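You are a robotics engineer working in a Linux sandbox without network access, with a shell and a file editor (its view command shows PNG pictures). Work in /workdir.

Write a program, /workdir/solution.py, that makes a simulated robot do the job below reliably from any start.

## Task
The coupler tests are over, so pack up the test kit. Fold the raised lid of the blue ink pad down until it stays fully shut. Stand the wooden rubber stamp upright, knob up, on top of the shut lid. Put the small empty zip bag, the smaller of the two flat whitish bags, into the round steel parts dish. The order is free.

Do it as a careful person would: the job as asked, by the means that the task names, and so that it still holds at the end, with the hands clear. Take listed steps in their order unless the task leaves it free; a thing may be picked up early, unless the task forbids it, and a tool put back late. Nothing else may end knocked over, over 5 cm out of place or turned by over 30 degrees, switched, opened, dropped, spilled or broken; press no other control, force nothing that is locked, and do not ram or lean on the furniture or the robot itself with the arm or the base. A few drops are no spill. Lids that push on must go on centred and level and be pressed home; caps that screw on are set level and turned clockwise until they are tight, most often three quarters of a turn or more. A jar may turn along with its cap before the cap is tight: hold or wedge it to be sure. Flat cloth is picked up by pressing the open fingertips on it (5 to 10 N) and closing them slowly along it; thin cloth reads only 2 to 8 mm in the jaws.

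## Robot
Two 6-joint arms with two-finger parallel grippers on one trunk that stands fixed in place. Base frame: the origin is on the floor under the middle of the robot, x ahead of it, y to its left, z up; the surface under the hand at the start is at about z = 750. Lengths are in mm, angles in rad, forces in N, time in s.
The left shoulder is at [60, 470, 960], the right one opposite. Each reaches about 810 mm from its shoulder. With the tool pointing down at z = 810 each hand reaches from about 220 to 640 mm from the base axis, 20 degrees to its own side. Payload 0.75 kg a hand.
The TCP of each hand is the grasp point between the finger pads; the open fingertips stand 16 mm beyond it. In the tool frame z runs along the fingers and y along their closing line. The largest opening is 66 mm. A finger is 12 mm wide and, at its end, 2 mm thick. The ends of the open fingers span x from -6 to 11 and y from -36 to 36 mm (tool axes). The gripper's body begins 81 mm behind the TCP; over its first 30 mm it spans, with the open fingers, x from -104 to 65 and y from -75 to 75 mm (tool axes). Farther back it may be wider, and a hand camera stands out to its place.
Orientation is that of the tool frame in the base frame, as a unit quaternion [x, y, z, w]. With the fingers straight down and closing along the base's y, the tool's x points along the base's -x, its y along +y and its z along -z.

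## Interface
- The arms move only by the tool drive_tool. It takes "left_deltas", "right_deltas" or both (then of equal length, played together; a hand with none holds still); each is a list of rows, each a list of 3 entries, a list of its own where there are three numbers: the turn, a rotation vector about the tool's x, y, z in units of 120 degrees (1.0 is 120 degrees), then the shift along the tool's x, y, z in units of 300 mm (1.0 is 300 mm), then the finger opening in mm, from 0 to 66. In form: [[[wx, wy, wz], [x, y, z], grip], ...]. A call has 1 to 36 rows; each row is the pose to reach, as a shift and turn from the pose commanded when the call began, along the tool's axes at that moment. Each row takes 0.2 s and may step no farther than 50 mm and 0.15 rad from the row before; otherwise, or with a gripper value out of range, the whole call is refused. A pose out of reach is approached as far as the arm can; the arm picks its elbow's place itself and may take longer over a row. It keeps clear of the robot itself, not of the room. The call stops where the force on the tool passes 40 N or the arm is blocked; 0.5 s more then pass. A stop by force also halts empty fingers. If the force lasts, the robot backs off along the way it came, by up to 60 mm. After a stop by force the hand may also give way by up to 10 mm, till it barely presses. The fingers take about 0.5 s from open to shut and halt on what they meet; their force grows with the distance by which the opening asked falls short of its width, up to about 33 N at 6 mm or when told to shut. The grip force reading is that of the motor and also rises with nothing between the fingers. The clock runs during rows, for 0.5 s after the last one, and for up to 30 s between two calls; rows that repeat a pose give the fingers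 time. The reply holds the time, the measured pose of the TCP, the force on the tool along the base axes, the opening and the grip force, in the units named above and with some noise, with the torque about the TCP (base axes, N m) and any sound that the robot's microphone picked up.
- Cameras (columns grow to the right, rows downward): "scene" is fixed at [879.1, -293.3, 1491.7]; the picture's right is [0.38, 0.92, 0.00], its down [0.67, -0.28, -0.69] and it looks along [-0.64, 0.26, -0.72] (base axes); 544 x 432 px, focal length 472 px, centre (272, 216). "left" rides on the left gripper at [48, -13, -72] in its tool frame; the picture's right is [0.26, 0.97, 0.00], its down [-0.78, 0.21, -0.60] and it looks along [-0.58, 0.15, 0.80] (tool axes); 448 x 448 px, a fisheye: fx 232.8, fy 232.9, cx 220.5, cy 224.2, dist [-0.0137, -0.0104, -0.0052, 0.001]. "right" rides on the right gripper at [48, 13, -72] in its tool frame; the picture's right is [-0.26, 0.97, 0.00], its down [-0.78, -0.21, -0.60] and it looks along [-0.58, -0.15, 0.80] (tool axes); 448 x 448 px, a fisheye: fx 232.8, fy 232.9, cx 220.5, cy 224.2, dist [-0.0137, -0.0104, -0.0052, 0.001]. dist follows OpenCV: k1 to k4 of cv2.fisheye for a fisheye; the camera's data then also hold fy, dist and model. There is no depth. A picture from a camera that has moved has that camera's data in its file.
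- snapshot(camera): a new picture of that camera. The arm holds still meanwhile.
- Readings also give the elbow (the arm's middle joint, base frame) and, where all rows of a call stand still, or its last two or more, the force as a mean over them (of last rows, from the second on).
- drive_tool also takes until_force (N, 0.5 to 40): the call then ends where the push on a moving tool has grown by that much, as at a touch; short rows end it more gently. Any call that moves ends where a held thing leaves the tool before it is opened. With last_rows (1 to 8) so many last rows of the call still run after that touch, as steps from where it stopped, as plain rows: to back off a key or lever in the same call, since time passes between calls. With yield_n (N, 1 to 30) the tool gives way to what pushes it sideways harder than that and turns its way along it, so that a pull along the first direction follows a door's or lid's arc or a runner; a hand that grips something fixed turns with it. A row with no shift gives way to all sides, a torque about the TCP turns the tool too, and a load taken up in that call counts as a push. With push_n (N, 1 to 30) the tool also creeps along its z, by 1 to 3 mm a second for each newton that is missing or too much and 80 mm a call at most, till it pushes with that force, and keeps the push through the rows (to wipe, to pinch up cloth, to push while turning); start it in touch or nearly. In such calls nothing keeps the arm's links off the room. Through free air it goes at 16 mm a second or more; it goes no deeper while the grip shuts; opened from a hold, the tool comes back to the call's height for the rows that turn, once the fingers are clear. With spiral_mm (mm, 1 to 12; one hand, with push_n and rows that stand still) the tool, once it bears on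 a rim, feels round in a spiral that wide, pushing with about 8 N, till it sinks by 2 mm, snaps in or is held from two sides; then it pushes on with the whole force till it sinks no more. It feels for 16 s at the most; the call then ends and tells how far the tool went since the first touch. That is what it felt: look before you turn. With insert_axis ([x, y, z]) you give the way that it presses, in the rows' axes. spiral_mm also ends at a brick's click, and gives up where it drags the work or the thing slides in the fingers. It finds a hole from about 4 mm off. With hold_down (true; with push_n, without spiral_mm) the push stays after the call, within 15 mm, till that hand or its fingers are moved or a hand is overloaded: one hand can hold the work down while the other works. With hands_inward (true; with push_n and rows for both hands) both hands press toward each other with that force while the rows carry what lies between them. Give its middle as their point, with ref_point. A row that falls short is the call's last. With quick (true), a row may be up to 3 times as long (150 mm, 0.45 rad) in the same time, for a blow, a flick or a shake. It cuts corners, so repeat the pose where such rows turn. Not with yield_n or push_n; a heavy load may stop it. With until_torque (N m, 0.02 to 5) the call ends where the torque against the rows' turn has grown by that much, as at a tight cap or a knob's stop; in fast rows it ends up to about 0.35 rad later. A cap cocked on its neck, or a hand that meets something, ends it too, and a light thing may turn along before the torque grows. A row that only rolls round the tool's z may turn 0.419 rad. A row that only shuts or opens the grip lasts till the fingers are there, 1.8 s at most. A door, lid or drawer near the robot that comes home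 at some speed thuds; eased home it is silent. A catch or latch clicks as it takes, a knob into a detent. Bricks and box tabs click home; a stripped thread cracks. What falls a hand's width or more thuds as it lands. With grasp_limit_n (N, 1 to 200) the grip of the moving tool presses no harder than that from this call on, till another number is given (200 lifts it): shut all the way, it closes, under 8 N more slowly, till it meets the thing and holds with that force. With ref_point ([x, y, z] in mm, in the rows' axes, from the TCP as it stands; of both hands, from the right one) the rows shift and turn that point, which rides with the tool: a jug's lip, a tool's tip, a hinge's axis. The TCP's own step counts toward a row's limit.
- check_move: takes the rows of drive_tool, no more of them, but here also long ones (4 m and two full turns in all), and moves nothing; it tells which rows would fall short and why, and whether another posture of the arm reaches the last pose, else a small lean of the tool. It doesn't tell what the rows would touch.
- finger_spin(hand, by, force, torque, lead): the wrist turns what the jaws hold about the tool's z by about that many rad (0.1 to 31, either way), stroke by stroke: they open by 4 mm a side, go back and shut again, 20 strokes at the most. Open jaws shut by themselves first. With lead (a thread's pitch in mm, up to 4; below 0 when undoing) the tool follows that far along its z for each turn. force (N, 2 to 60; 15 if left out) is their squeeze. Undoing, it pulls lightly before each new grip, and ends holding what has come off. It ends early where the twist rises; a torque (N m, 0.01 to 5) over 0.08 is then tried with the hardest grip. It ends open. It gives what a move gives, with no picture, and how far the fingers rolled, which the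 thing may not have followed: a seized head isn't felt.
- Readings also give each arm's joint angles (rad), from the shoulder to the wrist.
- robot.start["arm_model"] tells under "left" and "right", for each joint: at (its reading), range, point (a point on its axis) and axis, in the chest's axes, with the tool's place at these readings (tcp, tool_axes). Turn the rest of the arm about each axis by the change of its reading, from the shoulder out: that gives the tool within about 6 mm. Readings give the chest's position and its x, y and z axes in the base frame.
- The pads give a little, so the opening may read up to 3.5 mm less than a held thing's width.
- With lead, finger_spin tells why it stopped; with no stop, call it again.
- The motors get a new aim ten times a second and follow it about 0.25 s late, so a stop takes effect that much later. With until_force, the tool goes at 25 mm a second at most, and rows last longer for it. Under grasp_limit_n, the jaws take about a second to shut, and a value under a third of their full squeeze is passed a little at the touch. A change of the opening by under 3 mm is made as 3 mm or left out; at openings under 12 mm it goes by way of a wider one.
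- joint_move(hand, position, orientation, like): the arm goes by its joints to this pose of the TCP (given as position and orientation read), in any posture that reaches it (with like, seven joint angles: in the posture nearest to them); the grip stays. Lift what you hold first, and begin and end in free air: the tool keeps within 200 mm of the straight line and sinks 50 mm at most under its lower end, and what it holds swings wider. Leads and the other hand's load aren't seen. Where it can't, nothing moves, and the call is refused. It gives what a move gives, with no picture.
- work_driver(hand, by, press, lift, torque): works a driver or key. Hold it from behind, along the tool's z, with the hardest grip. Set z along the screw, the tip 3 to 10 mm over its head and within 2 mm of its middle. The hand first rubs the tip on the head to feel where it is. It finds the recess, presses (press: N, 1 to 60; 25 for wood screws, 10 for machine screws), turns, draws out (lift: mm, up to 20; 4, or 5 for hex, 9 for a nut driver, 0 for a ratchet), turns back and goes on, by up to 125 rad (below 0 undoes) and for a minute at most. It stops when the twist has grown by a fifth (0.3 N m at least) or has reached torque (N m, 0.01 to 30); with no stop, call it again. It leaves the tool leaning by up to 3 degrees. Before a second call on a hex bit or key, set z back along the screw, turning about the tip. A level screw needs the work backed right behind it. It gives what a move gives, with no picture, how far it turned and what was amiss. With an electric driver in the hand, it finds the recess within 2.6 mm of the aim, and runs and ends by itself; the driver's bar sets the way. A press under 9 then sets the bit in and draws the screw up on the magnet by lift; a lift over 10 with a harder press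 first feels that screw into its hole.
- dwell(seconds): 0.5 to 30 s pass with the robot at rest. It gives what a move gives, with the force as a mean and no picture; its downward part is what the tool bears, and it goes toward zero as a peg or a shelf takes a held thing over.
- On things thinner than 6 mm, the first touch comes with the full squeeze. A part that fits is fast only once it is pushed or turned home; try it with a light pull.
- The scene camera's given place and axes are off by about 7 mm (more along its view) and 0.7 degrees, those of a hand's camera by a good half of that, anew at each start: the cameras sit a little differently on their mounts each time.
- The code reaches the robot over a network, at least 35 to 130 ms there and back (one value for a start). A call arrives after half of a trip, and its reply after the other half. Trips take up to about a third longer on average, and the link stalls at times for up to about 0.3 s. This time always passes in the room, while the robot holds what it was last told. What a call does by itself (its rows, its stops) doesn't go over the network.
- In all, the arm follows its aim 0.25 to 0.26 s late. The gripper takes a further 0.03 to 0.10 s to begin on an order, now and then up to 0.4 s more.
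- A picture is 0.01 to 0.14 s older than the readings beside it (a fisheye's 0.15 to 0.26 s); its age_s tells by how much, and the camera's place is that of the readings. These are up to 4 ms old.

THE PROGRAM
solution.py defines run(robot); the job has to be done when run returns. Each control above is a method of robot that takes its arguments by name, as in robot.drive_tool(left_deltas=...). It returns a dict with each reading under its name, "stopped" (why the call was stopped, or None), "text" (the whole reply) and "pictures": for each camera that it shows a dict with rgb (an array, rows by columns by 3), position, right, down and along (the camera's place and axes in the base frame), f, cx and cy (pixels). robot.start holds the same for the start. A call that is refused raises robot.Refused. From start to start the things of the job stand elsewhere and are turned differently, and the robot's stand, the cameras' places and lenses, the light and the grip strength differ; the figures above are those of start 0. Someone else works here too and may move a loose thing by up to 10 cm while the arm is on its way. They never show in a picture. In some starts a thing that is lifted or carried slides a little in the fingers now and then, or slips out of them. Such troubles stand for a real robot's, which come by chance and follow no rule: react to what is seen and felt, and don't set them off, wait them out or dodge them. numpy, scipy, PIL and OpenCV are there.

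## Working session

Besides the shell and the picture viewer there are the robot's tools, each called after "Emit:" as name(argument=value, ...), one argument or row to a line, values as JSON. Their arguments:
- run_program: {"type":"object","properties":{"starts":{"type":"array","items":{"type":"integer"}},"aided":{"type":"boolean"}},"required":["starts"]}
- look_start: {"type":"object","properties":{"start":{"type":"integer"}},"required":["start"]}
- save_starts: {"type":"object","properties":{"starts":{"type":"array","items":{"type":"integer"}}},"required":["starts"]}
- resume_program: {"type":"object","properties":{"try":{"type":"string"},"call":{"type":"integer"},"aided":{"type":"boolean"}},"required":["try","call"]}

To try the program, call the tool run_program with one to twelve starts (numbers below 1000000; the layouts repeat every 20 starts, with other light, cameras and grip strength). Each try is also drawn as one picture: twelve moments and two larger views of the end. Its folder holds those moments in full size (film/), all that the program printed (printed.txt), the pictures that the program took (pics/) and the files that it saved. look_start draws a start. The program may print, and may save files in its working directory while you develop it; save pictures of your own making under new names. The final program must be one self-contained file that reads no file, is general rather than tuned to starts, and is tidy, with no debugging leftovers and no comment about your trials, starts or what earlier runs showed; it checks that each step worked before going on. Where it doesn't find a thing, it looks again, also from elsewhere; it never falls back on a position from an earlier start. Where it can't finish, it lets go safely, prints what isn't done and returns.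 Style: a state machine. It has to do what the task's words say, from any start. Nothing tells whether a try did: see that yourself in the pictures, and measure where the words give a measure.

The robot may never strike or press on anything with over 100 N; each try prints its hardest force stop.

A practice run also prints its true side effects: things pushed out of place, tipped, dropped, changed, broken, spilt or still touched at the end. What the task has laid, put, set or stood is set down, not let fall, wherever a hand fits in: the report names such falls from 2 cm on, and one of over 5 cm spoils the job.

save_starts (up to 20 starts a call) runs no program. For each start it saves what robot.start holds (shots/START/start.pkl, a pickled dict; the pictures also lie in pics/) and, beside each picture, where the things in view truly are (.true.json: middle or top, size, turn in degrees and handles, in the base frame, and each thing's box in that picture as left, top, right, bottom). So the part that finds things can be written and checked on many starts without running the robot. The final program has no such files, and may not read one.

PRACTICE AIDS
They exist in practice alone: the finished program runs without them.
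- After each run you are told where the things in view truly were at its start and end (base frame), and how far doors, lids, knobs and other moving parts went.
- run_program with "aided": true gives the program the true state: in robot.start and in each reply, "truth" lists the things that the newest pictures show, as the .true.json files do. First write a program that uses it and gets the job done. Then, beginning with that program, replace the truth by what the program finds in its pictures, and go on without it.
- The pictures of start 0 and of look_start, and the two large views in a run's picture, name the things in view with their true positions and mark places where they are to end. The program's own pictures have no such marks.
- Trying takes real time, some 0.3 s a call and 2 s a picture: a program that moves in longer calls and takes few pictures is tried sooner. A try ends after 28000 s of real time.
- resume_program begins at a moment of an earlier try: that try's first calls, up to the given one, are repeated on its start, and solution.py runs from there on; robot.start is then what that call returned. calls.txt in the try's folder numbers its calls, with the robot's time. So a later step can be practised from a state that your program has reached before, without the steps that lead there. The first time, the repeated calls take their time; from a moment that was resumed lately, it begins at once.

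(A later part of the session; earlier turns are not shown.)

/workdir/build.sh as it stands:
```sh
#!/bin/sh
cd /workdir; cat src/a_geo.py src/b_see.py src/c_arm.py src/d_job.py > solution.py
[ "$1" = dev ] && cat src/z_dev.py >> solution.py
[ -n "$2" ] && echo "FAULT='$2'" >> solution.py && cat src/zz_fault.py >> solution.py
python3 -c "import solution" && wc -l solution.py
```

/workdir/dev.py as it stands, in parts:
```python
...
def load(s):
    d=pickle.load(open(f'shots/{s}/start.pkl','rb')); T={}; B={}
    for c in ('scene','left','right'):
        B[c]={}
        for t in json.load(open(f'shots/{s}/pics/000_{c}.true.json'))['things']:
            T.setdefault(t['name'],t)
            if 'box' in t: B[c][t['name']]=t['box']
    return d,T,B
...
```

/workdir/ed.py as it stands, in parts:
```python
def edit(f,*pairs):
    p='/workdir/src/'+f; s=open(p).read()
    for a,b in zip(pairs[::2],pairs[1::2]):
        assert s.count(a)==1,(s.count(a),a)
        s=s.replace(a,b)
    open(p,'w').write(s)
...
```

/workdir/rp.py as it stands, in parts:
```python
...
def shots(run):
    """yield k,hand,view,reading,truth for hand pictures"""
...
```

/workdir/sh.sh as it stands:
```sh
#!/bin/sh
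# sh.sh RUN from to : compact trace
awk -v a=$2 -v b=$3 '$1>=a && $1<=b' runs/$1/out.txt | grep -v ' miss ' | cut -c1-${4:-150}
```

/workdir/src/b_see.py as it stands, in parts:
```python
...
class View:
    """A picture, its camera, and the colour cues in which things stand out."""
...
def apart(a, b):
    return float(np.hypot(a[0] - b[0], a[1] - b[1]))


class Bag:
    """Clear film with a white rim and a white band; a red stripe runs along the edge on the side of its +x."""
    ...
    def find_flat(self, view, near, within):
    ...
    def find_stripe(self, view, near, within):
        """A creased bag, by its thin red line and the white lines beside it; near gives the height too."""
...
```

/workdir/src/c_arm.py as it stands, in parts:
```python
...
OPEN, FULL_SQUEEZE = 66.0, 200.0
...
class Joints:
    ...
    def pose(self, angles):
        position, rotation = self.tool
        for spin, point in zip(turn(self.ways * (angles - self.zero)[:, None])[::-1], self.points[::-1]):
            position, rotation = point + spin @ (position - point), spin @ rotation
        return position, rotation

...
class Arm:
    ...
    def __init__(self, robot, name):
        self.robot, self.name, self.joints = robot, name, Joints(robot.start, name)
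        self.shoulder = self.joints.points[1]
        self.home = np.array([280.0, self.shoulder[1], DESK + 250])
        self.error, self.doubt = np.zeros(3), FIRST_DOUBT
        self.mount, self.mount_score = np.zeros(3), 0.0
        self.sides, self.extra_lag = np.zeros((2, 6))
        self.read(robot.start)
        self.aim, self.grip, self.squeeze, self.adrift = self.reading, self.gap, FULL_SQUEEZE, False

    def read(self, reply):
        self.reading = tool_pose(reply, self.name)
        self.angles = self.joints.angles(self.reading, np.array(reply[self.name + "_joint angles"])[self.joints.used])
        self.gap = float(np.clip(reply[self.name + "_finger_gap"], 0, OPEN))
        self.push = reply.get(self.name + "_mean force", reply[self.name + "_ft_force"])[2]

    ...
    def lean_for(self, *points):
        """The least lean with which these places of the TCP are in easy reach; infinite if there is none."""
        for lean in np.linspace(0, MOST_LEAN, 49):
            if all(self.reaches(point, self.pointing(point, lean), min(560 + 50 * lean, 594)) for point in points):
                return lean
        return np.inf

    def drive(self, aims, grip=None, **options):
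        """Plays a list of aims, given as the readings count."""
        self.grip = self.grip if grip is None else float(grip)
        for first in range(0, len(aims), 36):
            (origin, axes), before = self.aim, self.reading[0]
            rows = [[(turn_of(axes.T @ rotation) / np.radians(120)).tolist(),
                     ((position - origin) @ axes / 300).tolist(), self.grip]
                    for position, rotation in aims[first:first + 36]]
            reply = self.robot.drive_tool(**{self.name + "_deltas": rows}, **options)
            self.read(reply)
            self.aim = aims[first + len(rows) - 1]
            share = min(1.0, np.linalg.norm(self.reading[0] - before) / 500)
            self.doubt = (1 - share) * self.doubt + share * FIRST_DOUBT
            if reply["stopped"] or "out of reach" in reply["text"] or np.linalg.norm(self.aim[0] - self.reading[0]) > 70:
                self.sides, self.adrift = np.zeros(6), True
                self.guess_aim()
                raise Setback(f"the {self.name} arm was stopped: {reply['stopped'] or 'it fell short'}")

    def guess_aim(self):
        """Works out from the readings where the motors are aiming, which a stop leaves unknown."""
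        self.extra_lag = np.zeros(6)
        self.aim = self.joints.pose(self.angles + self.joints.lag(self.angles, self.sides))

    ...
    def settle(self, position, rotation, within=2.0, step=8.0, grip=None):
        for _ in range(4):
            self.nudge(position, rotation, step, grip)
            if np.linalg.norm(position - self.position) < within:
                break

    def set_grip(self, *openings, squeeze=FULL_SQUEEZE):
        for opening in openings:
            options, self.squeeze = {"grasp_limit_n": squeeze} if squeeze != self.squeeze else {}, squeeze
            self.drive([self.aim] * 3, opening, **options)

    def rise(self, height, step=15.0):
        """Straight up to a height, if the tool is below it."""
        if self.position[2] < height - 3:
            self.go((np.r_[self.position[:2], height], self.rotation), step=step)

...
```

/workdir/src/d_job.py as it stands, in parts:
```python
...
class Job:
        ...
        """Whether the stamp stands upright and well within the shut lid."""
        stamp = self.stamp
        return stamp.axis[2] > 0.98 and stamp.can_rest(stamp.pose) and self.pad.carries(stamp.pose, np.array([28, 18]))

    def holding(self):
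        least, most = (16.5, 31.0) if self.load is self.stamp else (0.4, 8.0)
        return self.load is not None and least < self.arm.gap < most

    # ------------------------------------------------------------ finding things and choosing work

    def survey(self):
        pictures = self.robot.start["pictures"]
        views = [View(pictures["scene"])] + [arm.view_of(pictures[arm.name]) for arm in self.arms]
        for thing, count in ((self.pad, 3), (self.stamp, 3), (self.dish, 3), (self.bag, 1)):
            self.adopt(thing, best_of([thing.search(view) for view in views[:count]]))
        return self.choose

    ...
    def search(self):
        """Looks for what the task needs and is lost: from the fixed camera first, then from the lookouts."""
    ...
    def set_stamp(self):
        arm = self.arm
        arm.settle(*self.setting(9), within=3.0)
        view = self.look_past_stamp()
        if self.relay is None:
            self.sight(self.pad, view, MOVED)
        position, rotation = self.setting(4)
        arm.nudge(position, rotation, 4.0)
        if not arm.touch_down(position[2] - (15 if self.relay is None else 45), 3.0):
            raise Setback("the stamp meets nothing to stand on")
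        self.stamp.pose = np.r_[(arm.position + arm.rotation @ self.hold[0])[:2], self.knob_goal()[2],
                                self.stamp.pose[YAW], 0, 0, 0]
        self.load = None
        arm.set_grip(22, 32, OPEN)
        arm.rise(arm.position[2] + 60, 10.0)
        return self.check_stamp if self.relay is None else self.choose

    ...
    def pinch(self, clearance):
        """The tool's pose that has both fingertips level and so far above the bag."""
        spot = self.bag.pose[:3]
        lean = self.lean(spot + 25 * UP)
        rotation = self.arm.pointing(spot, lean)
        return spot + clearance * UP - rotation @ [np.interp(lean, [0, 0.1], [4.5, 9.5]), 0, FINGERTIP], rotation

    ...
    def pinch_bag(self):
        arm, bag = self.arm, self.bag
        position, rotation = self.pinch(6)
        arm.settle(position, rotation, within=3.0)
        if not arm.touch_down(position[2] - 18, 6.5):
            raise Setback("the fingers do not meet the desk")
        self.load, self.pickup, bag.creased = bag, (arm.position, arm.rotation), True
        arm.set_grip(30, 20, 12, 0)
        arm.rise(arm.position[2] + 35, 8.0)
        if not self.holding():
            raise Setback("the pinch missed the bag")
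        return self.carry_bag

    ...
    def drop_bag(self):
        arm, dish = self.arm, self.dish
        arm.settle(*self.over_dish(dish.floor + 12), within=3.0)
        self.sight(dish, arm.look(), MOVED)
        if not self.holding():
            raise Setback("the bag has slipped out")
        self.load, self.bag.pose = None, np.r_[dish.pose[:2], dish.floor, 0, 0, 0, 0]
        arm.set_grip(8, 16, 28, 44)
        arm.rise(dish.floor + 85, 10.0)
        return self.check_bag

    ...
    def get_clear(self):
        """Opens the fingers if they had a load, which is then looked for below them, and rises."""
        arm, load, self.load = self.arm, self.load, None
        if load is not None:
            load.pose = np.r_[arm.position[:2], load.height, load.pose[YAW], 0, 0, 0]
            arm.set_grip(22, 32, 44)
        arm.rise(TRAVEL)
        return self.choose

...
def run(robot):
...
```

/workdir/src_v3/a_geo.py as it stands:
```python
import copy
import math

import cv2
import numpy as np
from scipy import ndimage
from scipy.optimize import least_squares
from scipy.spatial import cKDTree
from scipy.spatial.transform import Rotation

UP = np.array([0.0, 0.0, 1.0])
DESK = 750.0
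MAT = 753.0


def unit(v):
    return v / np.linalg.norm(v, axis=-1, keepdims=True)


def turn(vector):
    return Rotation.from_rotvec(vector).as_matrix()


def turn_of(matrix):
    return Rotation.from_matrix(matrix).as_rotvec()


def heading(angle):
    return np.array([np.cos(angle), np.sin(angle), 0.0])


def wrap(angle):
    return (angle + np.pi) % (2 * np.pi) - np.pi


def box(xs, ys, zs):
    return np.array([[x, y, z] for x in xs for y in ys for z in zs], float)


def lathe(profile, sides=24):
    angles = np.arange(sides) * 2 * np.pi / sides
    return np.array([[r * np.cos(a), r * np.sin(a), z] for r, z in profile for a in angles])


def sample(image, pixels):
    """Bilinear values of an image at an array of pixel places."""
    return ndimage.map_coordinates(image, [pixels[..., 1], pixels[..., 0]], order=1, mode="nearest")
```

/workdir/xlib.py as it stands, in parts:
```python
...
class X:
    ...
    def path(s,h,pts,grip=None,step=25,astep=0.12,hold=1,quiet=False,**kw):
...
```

```bash
cd /workdir && cat > /tmp/e4.py <<'E'
import sys; sys.path.insert(0,'/workdir')
from ed import *
edit('a_geo.py','import copy\n','import contextlib\nimport copy\n')
edit('c_arm.py','''    def rise(self, height''','''    def release(self, *openings):
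        """Opens the fingers step by step and to the end, even if a step is stopped because the thing leaves them."""
        for opening in openings:
            with contextlib.suppress(Setback):
                self.set_grip(opening)
        if self.gap < openings[-1] - 5:
            self.set_grip(openings[-1])

    def rise(self, height''')
edit('d_job.py','''        self.load = None
        arm.set_grip(22, 32, OPEN)
''','''        self.let_go(25, 33, OPEN)
''','''        self.load, self.bag.pose = None, np.r_[dish.pose[:2], dish.floor, 0, 0, 0, 0]
        arm.set_grip(8, 16, 28, 44)
''','''        self.bag.pose = np.r_[dish.pose[:2], dish.floor, 0, 0, 0, 0]
        self.let_go(8, 16, 28, 44)
''','''        arm, load, self.load = self.arm, self.load, None
''','''        arm, load = self.arm, self.load
''','''            arm.set_grip(22, 32, 44)
''','''            self.let_go(25, 33, 44)
''','''    # ------------------------------------------------------------ finding things''','''    def let_go(self, *openings):
        self.pickup = None
        self.arm.release(*openings)
        self.load = None

    # ------------------------------------------------------------ finding things''')
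E
python3 /tmp/e4.py; ./build.sh dev; cat > t43.py <<'E'
exec(open('vis.py').read())
from multiprocessing import Pool
def one(s):
    cv2.setNumThreads(1)
    d,T,B=load(s); v=View(d['pictures']['scene']); b=Bag(); t=T.get('zip bag')
    S=[]; global best_of; old=best_of
    def spy(x,l=0): S.extend(x); return old(x,l)
    best_of=spy; b.least_score=.3; b.search(v); best_of=old
    c=t['centre'] if t else [663,-152]
    good=max([x.score for x in S if apart(x.pose,c)<45],default=0); bad=max([(round(x.score,2),x.pose[:2].round().tolist()) for x in S if apart(x.pose,c)>=45],default=0)
    return s,round(good,2),bad,t is not None
if __name__=='__main__':
    for r in Pool(2).map(one,range(60)):
        if r[1]<.63 or (r[2] and r[2][0]>.44): print(*r)
E
python3 t43.py; python3 - <<'E'
import pickle,glob,numpy as np,re
for d in sorted(glob.glob('/workdir/runs/026*')):
    L=pickle.load(open(d+'/log.pkl','rb')); S={int(m[1]):m[2] for m in re.finditer(r'(?m)^(\d+) == (\w+)',open(d+'/out.txt').read())}
    for k,(n,kw,r) in enumerate(L):
        if n!='drive_tool': continue
        for h in('left','right'):
            if np.linalg.norm(r[h+'_ft_force'])>32: print(d[-7:],k,S[max(j for j in S if j<k)],h,list(kw)[0][0],r[h+'_ft_force'],r[h+'_position'],r[h+'_joint angles'][3])
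E
```

```text
1504 solution.py
5 0.54 (np.float64(0.35), [450.0, 26.0]) True
6 0.7 (np.float64(0.45), [452.0, 45.0]) True
8 0.6 (np.float64(0.36), [664.0, -282.0]) True
12 0.58 (np.float32(0.45), [538.0, -468.0]) True
14 0.69 (np.float64(0.5), [454.0, -22.0]) True
16 0.82 (np.float64(0.47), [192.0, -477.0]) True
19 0.61 (np.float32(0.45), [694.0, 201.0]) True
22 0.47 (np.float64(0.36), [243.0, -100.0]) True
28 0.7 (np.float64(0.45), [681.0, -160.0]) True
29 0.81 (np.float32(0.52), [230.0, -198.0]) True
30 0.74 (np.float64(0.45), [256.0, -63.0]) True
34 0.6 (np.float64(0.42), [789.0, 21.0]) True
35 0.57 (np.float64(0.45), [246.0, -302.0]) True
36 0.7 (np.float32(0.48), [452.0, -142.0]) True
39 0.79 (np.float64(0.45), [698.0, 182.0]) True
43 0.7 (np.float32(0.47), [480.0, -52.0]) True
45 0.33 (np.float32(0.41), [471.0, 69.0]) True
51 0.56 (np.float64(0.39), [183.0, 160.0]) True
52 0.64 (np.float32(0.5), [662.0, -244.0]) True
58 0 (np.float32(0.43), [428.0, 208.0]) True
start40 70 reach_bag right r [-27.9, -19.4, 2.9] [615.3, -100.4, 787.8] 0.759
start40 75 pinch_bag right r [31.4, 20.5, -8.1] [617.3, -104.2, 771.9] 0.773
start40 85 pinch_bag right r [-26.7, -16.9, 9.6] [622.8, -99.8, 771.5] 0.74
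start41 155 reach_bag right r [29.6, 16.4, -6.9] [664.4, -145.7, 787.5] 0.754
start43 75 reach_bag right r [-30.4, -17.3, 3.7] [662.6, -148.1, 789.3] 0.742
start43 76 reach_bag right r [-30.4, -16.7, 4.4] [663.7, -147.4, 785.8] 0.719
start43 81 pinch_bag right r [-31.6, -15.4, 4.4] [664.4, -145.6, 776.6] 0.709
start43 82 pinch_bag right r [-30.9, -15.9, 4.9] [665.2, -145.7, 774.2] 0.696
start45 75 reach_bag right r [-29.8, -15.3, 3.2] [666.1, -152.9, 790.1] 0.712
start45 82 pinch_bag right r [-29.0, -13.5, 4.0] [666.5, -150.6, 783.0] 0.714
start46 74 reach_bag right r [-28.5, -15.3, 3.6] [619.7, -157.3, 787.2] 0.782
start47 72 reach_bag right r [-27.7, -17.6, 3.0] [615.7, -96.6, 793.9] 0.744
```

```bash
cd /workdir && cat > t44.py <<'E'
import pickle,glob,numpy as np,re
from scipy.spatial.transform import Rotation as R
rows=[]
for d in sorted(glob.glob('/workdir/runs/01[2-6]*')+glob.glob('/workdir/runs/02[4-9]*')):
    try: L=pickle.load(open(d+'/log.pkl','rb'))
    except Exception: continue
    best=(0,)
    for k,(n,kw,r) in enumerate(L):
        if n!='drive_tool' or isinstance(r,str) or r['stopped']: continue
        h=list(kw)[0][:-7]; F=np.linalg.norm(r[h+'_ft_force']); e=r[h+'_joint angles'][3]
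        lean=np.degrees(np.arccos(-R.from_quat(r[h+'_orientation']).as_matrix()[2,2]))
        rows.append((e,F)); best=max(best,(round(F),e,round(lean),k,h[0],[int(x) for x in r[h+'_position']]))
    if best[0]>=34: print(d[14:],*best)
a=np.array(rows)
for lo in np.arange(.4,1.5,.05):
    m=(a[:,0]>=lo)&(a[:,0]<lo+.05)
    if m.sum(): print(f'{lo:.2f}',m.sum(),np.percentile(a[m,1],[90,98,100]).round())
E
python3 t44.py
```

```text
012_start3 35 0.735 30 80 r [663, -147, 784]
012_start6 34 0.773 19 102 r [619, -150, 782]
012_start8 34 0.785 18 86 r [620, -156, 776]
014_start17 35 0.726 30 80 r [666, -155, 787]
014_start21 35 0.757 30 75 r [660, -144, 783]
014_start23 35 0.733 30 72 r [663, -150, 790]
014_start24 34 0.738 29 77 r [660, -151, 770]
014_start27 34 0.775 27 84 r [618, -97, 780]
014_start28 37 0.82 18 96 r [614, -155, 773]
016_start28 34 0.773 18 84 r [619, -154, 785]
024_start35 35 0.571 36 57 l [245, 40, 908]
024_start36 36 0.724 30 133 r [667, -156, 782]
024_start37 36 0.693 30 204 r [667, -151, 793]
025_start37 35 0.742 31 127 r [667, -154, 789]
026_start40 38 0.773 26 75 r [617, -104, 771]/workdir/t44.py:11: RuntimeWarning: invalid value encountered in arccos
  lean=np.degrees(np.arccos(-R.from_quat(r[h+'_orientation']).as_matrix()[2,2]))
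Traceback (most recent call last):
  File "/workdir/t44.py", line 12, in <module>
    rows.append((e,F)); best=max(best,(round(F),e,round(lean),k,h[0],[int(x) for x in r[h+'_position']]))
                                                  ~~~~~^^^^^^
ValueError: cannot convert float NaN to integer
```

```bash
cd /workdir && sed -i 's/np.arccos(-R.from_quat(r\[h+._orientation.\]).as_matrix()\[2,2\])/np.arccos(min(1,-R.from_quat(r[h+"_orientation"]).as_matrix()[2,2]))/' t44.py && python3 t44.py | tail -24; ./sh.sh 026_start40 66 92 130; grep -n "miss" runs/026_start40/out.txt | awk -F: '$2+0>=70 && $2+0<86' | cut -c1-130
```

```text
026_start41 35 0.754 31 155 r [664, -145, 787]
026_start43 35 0.742 30 75 r [662, -148, 789]
026_start45 34 0.712 30 75 r [666, -152, 790]
0.40 4 [24. 26. 27.]
0.45 5 [29. 31. 32.]
0.55 8 [32. 34. 35.]
0.60 14 [28. 28. 28.]
0.65 97 [29. 32. 36.]
0.70 254 [31. 35. 36.]
0.75 285 [30. 34. 38.]
0.80 148 [28. 32. 37.]
0.85 36 [28. 31. 32.]
0.90 103 [29. 30. 31.]
0.95 201 [27. 30. 31.]
1.00 107 [25. 30. 30.]
1.05 92 [27. 29. 31.]
1.10 101 [27. 29. 29.]
1.15 179 [25. 27. 29.]
1.20 126 [25. 27. 28.]
1.25 75 [24. 26. 26.]
1.30 101 [23. 25. 25.]
1.35 101 [22. 23. 24.]
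1.40 110 [22. 23. 24.]
1.45 87 [21. 22. 24.]
66     r 24 [ 561.4 -145.7  891.6] gap 36.0 F [3.7 2.8 5.9]
67  > zip bag refind 0.83 [ 613.5 -106.5  753. ] [6. 0. 0. 0.] err [0. 0. 0.]
68     r 6 [ 596.8 -116.   821.4] gap 36.0 F [-20.6 -14.4   2.7]
69  > level [ 0.2 -0.6  1.3]
69  > zip bag refind 0.77 [ 615.  -103.5  753. ] [6. 0. 0. 0.] err [0. 0. 0.]
70     r 9 [ 615.3 -100.4  787.8] gap 36.0 F [-27.9 -18.6   3.4]
71     r 4 [ 616.7 -101.6  784.6] gap 36.0 F [6.1 3.5 4.3]
72  > level [-0.5 -0.2  0.4]
72  > zip bag refind 0.69 [ 616.5 -103.5  753. ] [6. 0. 0. 0.] err [0. 0. 0.]
72 == pinch_bag right
73     r 5 [ 619.9 -102.   779.9] gap 36.0 F [-0.8  0.2  4.5]
74     r 4 [ 615.6 -104.2  772.3] gap 36.0 F [-26.7 -16.6   4.1]
75     r 4 [ 617.3 -104.2  771.9] gap 36.0 F [31.1 21.  -7.8]
76     r 4 [ 618.3 -103.3  776.2] gap 36.0 F [-5.  -3.2 -7.7]
77     r 4 [ 619.7 -101.6  779.3] gap 36.0 F [-20.8 -13.6   4.6]
78     r 3 [ 620.1 -101.8  778. ] gap 36.0 F [-20.4 -13.2   4.9]
79     r 3 [ 619.9 -101.5  775.1] gap 36.0 F [-19.2 -12.5   4.9]
80     r 3 [ 620.5 -101.2  773.9] gap 36.0 F [-13.9  -8.5   5.1]
81     r 3 [ 620.1 -101.5  772.1] gap 36.0 F [-20.6 -12.9   5.8]
82     r 3 [ 621.1 -101.   771.6] gap 36.0 F [-15.9 -10.2   6.9]
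83     r 3 [ 621.7 -100.5  771.9] gap 36.0 F [-13.5  -8.    7.2]
84     r 3 [ 622.2 -100.2  771.8] gap 36.0 F [-14.8  -9.1   8.6]
85     r 3 [622.8 -99.8 771.5] gap 36.0 F [-25.6 -17.5   9.6]
86     r 3 [623.2 -99.5 771.5] gap 36.0 F [-6.5 -4.8 10. ]
87     r 3 [623.3 -99.3 771.3] gap 36.0 F [-22.2 -14.9  12.3]
88     r 3 [624.4 -98.7 771.6] gap 29.9 F [-13.3  -9.   10.6]
89     r 3 [624.7 -98.5 771.6] gap 20.4 F [-5.4 -3.5 10. ]
90     r 3 [625.4 -98.4 771.3] gap 10.7 F [9.5 5.6 9.3]
91     r 3 [625.7 -98.6 771.5] gap 1.5 F [-2.4 -1.5  9.2]
92     r 9 [624.4 -98.3 803.6] gap 1.5 F [-0.   0.6 -8.5]
92 == carry_bag right
146:70        miss [-1.   2.3  3.6] [-0.6  0.   0.4] sides [ 1  1 -1 -1  1  1] extra [0 0 0 0 0 0]
148:71        miss [0.4 1.1 0.4] [-0.1 -0.2 -0.1] sides [ 1  1  1 -1 -1  1] extra [ -1   3   6 -13 -10   0]
153:73        miss [2.1 0.7 4. ] [ 0.1 -0.9 -0.1] sides [-1  1 -1  1 -1 -1] extra [ -1   1  11 -15  -9   3]
155:74        miss [-2.2 -1.5 -3.6] [-0.   1.2  0.5] sides [-1  1 -1  1  1  1] extra [ -1  10   2 -14   7   5]
157:75        miss [-0.5 -1.5 -4. ] [ 0.1 -0.  -0.3] sides [-1 -1  1 -1 -1 -1] extra [  0   0  16 -15 -18  -3]
159:76        miss [ 0.5 -0.6  0.3] [ 0.1 -0.1  0. ] sides [-1 -1 -1  1  1  1] extra [  1   0   1 -13  -3   2]
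161:77        miss [1.4 1.7 5.1] [-0.2 -0.5  0.2] sides [-1  1 -1  1 -1  1] extra [  2   1   0 -11  -2   1]
```

```bash
cd /workdir && cat > /tmp/e5.py <<'E'
import sys; sys.path.insert(0,'/workdir')
from ed import *
edit('c_arm.py','''min(560 + 50 * lean, 594)) for point''','''min(560 + 50 * lean, 594) - self.ease) for point''',
'''        self.sides, self.extra_lag = np.zeros((2, 6))
''','''        self.sides, self.extra_lag = np.zeros((2, 6))
        self.ease = 0.0
''',
'''                self.guess_aim()
                raise''','''                self.guess_aim()
                if "force" in (reply["stopped"] or ""):
                    self.ease = min(self.ease + 10, 20)  # friction reads as less force with the elbow more bent
                raise''')
edit('d_job.py','''        position, rotation = self.pinch(6)
        arm.settle(position, rotation, within=3.0)''','''        position, rotation = self.pinch(7)
        arm.settle(position, rotation, within=5.5)''','position[2] - 18, 6.5','position[2] - 19, 6.5')
E
python3 /tmp/e5.py; ./build.sh dev; cat > t45.py <<'E'
exec(open('rp.py').read())
from multiprocessing import Pool
import re
def one(run):
    cv2.setNumThreads(1); out=[]
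    global best_of; old=best_of
    O=open(f'runs/{run}/out.txt').read(); ks=[int(x) for x in re.findall(r'(\d+)  > zip bag refind',O)][:2]
    for k,h,v,rd,T in shots(run):
        if k not in ks: continue
        b=Bag(); c=T['zip bag']['centre']; S=[]
        def spy(x,l=0): S.extend(x); return old(x,l)
        best_of=spy; b.least_score=.3; b.find_flat(v,np.r_[c[:2],MAT],230); F=list(S); S.clear(); b.find_stripe(v,np.r_[c[:2],MAT],230); best_of=old
        f=lambda L:(round(float(max([x.score for x in L if apart(x.pose,c)<35],default=0)),2),[(round(float(x.score),2),(x.pose[:2]-c[:2]).round().astype(int).tolist()) for x in sorted(L,key=lambda x:-x.score) if apart(x.pose,c)>=35 and x.score>.4][:3])
        out.append((run[4:],k,'flat',*f(F),'stripe',*f(S)))
    return out
if __name__=='__main__':
    runs=[d[5:] for p in sys.argv[1:] for d in sorted(glob.glob(f'runs/{p}*'))]
    for o in Pool(2).map(one,runs):
        for r in o: print(*r)
E
python3 t45.py 026 025
```

```text
1507 solution.py
start40 67 flat 0.84 [] stripe 0.62 []
start40 69 flat 0.8 [] stripe 0.62 []
start41 151 flat 0.76 [] stripe 0.62 []
start41 153 flat 0.76 [] stripe 0.62 []
start42 67 flat 0.73 [] stripe 0.62 []
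start42 69 flat 0.71 [] stripe 0.62 []
start43 72 flat 0.74 [] stripe 0.62 []
start43 74 flat 0.75 [] stripe 0.62 []
start44 72 flat 0.8 [] stripe 0.62 []
start44 74 flat 0.76 [] stripe 0.62 []
start45 72 flat 0.79 [] stripe 0.62 []
start45 74 flat 0.76 [] stripe 0.62 []
start46 71 flat 0.85 [] stripe 0.62 []
start46 73 flat 0.81 [] stripe 0.62 []
start47 69 flat 0.59 [] stripe 0.62 []
start47 71 flat 0.31 [] stripe 0.62 []
start37 124 flat 0.81 [] stripe 0.62 []
start37 126 flat 0.81 [] stripe 0.62 []
start38 88 flat 0.79 [] stripe 0.62 []
start38 90 flat 0.75 [] stripe 0.62 []
start39 127 flat 0.82 [] stripe 0.62 []
start39 129 flat 0.84 [] stripe 0.62 []
```

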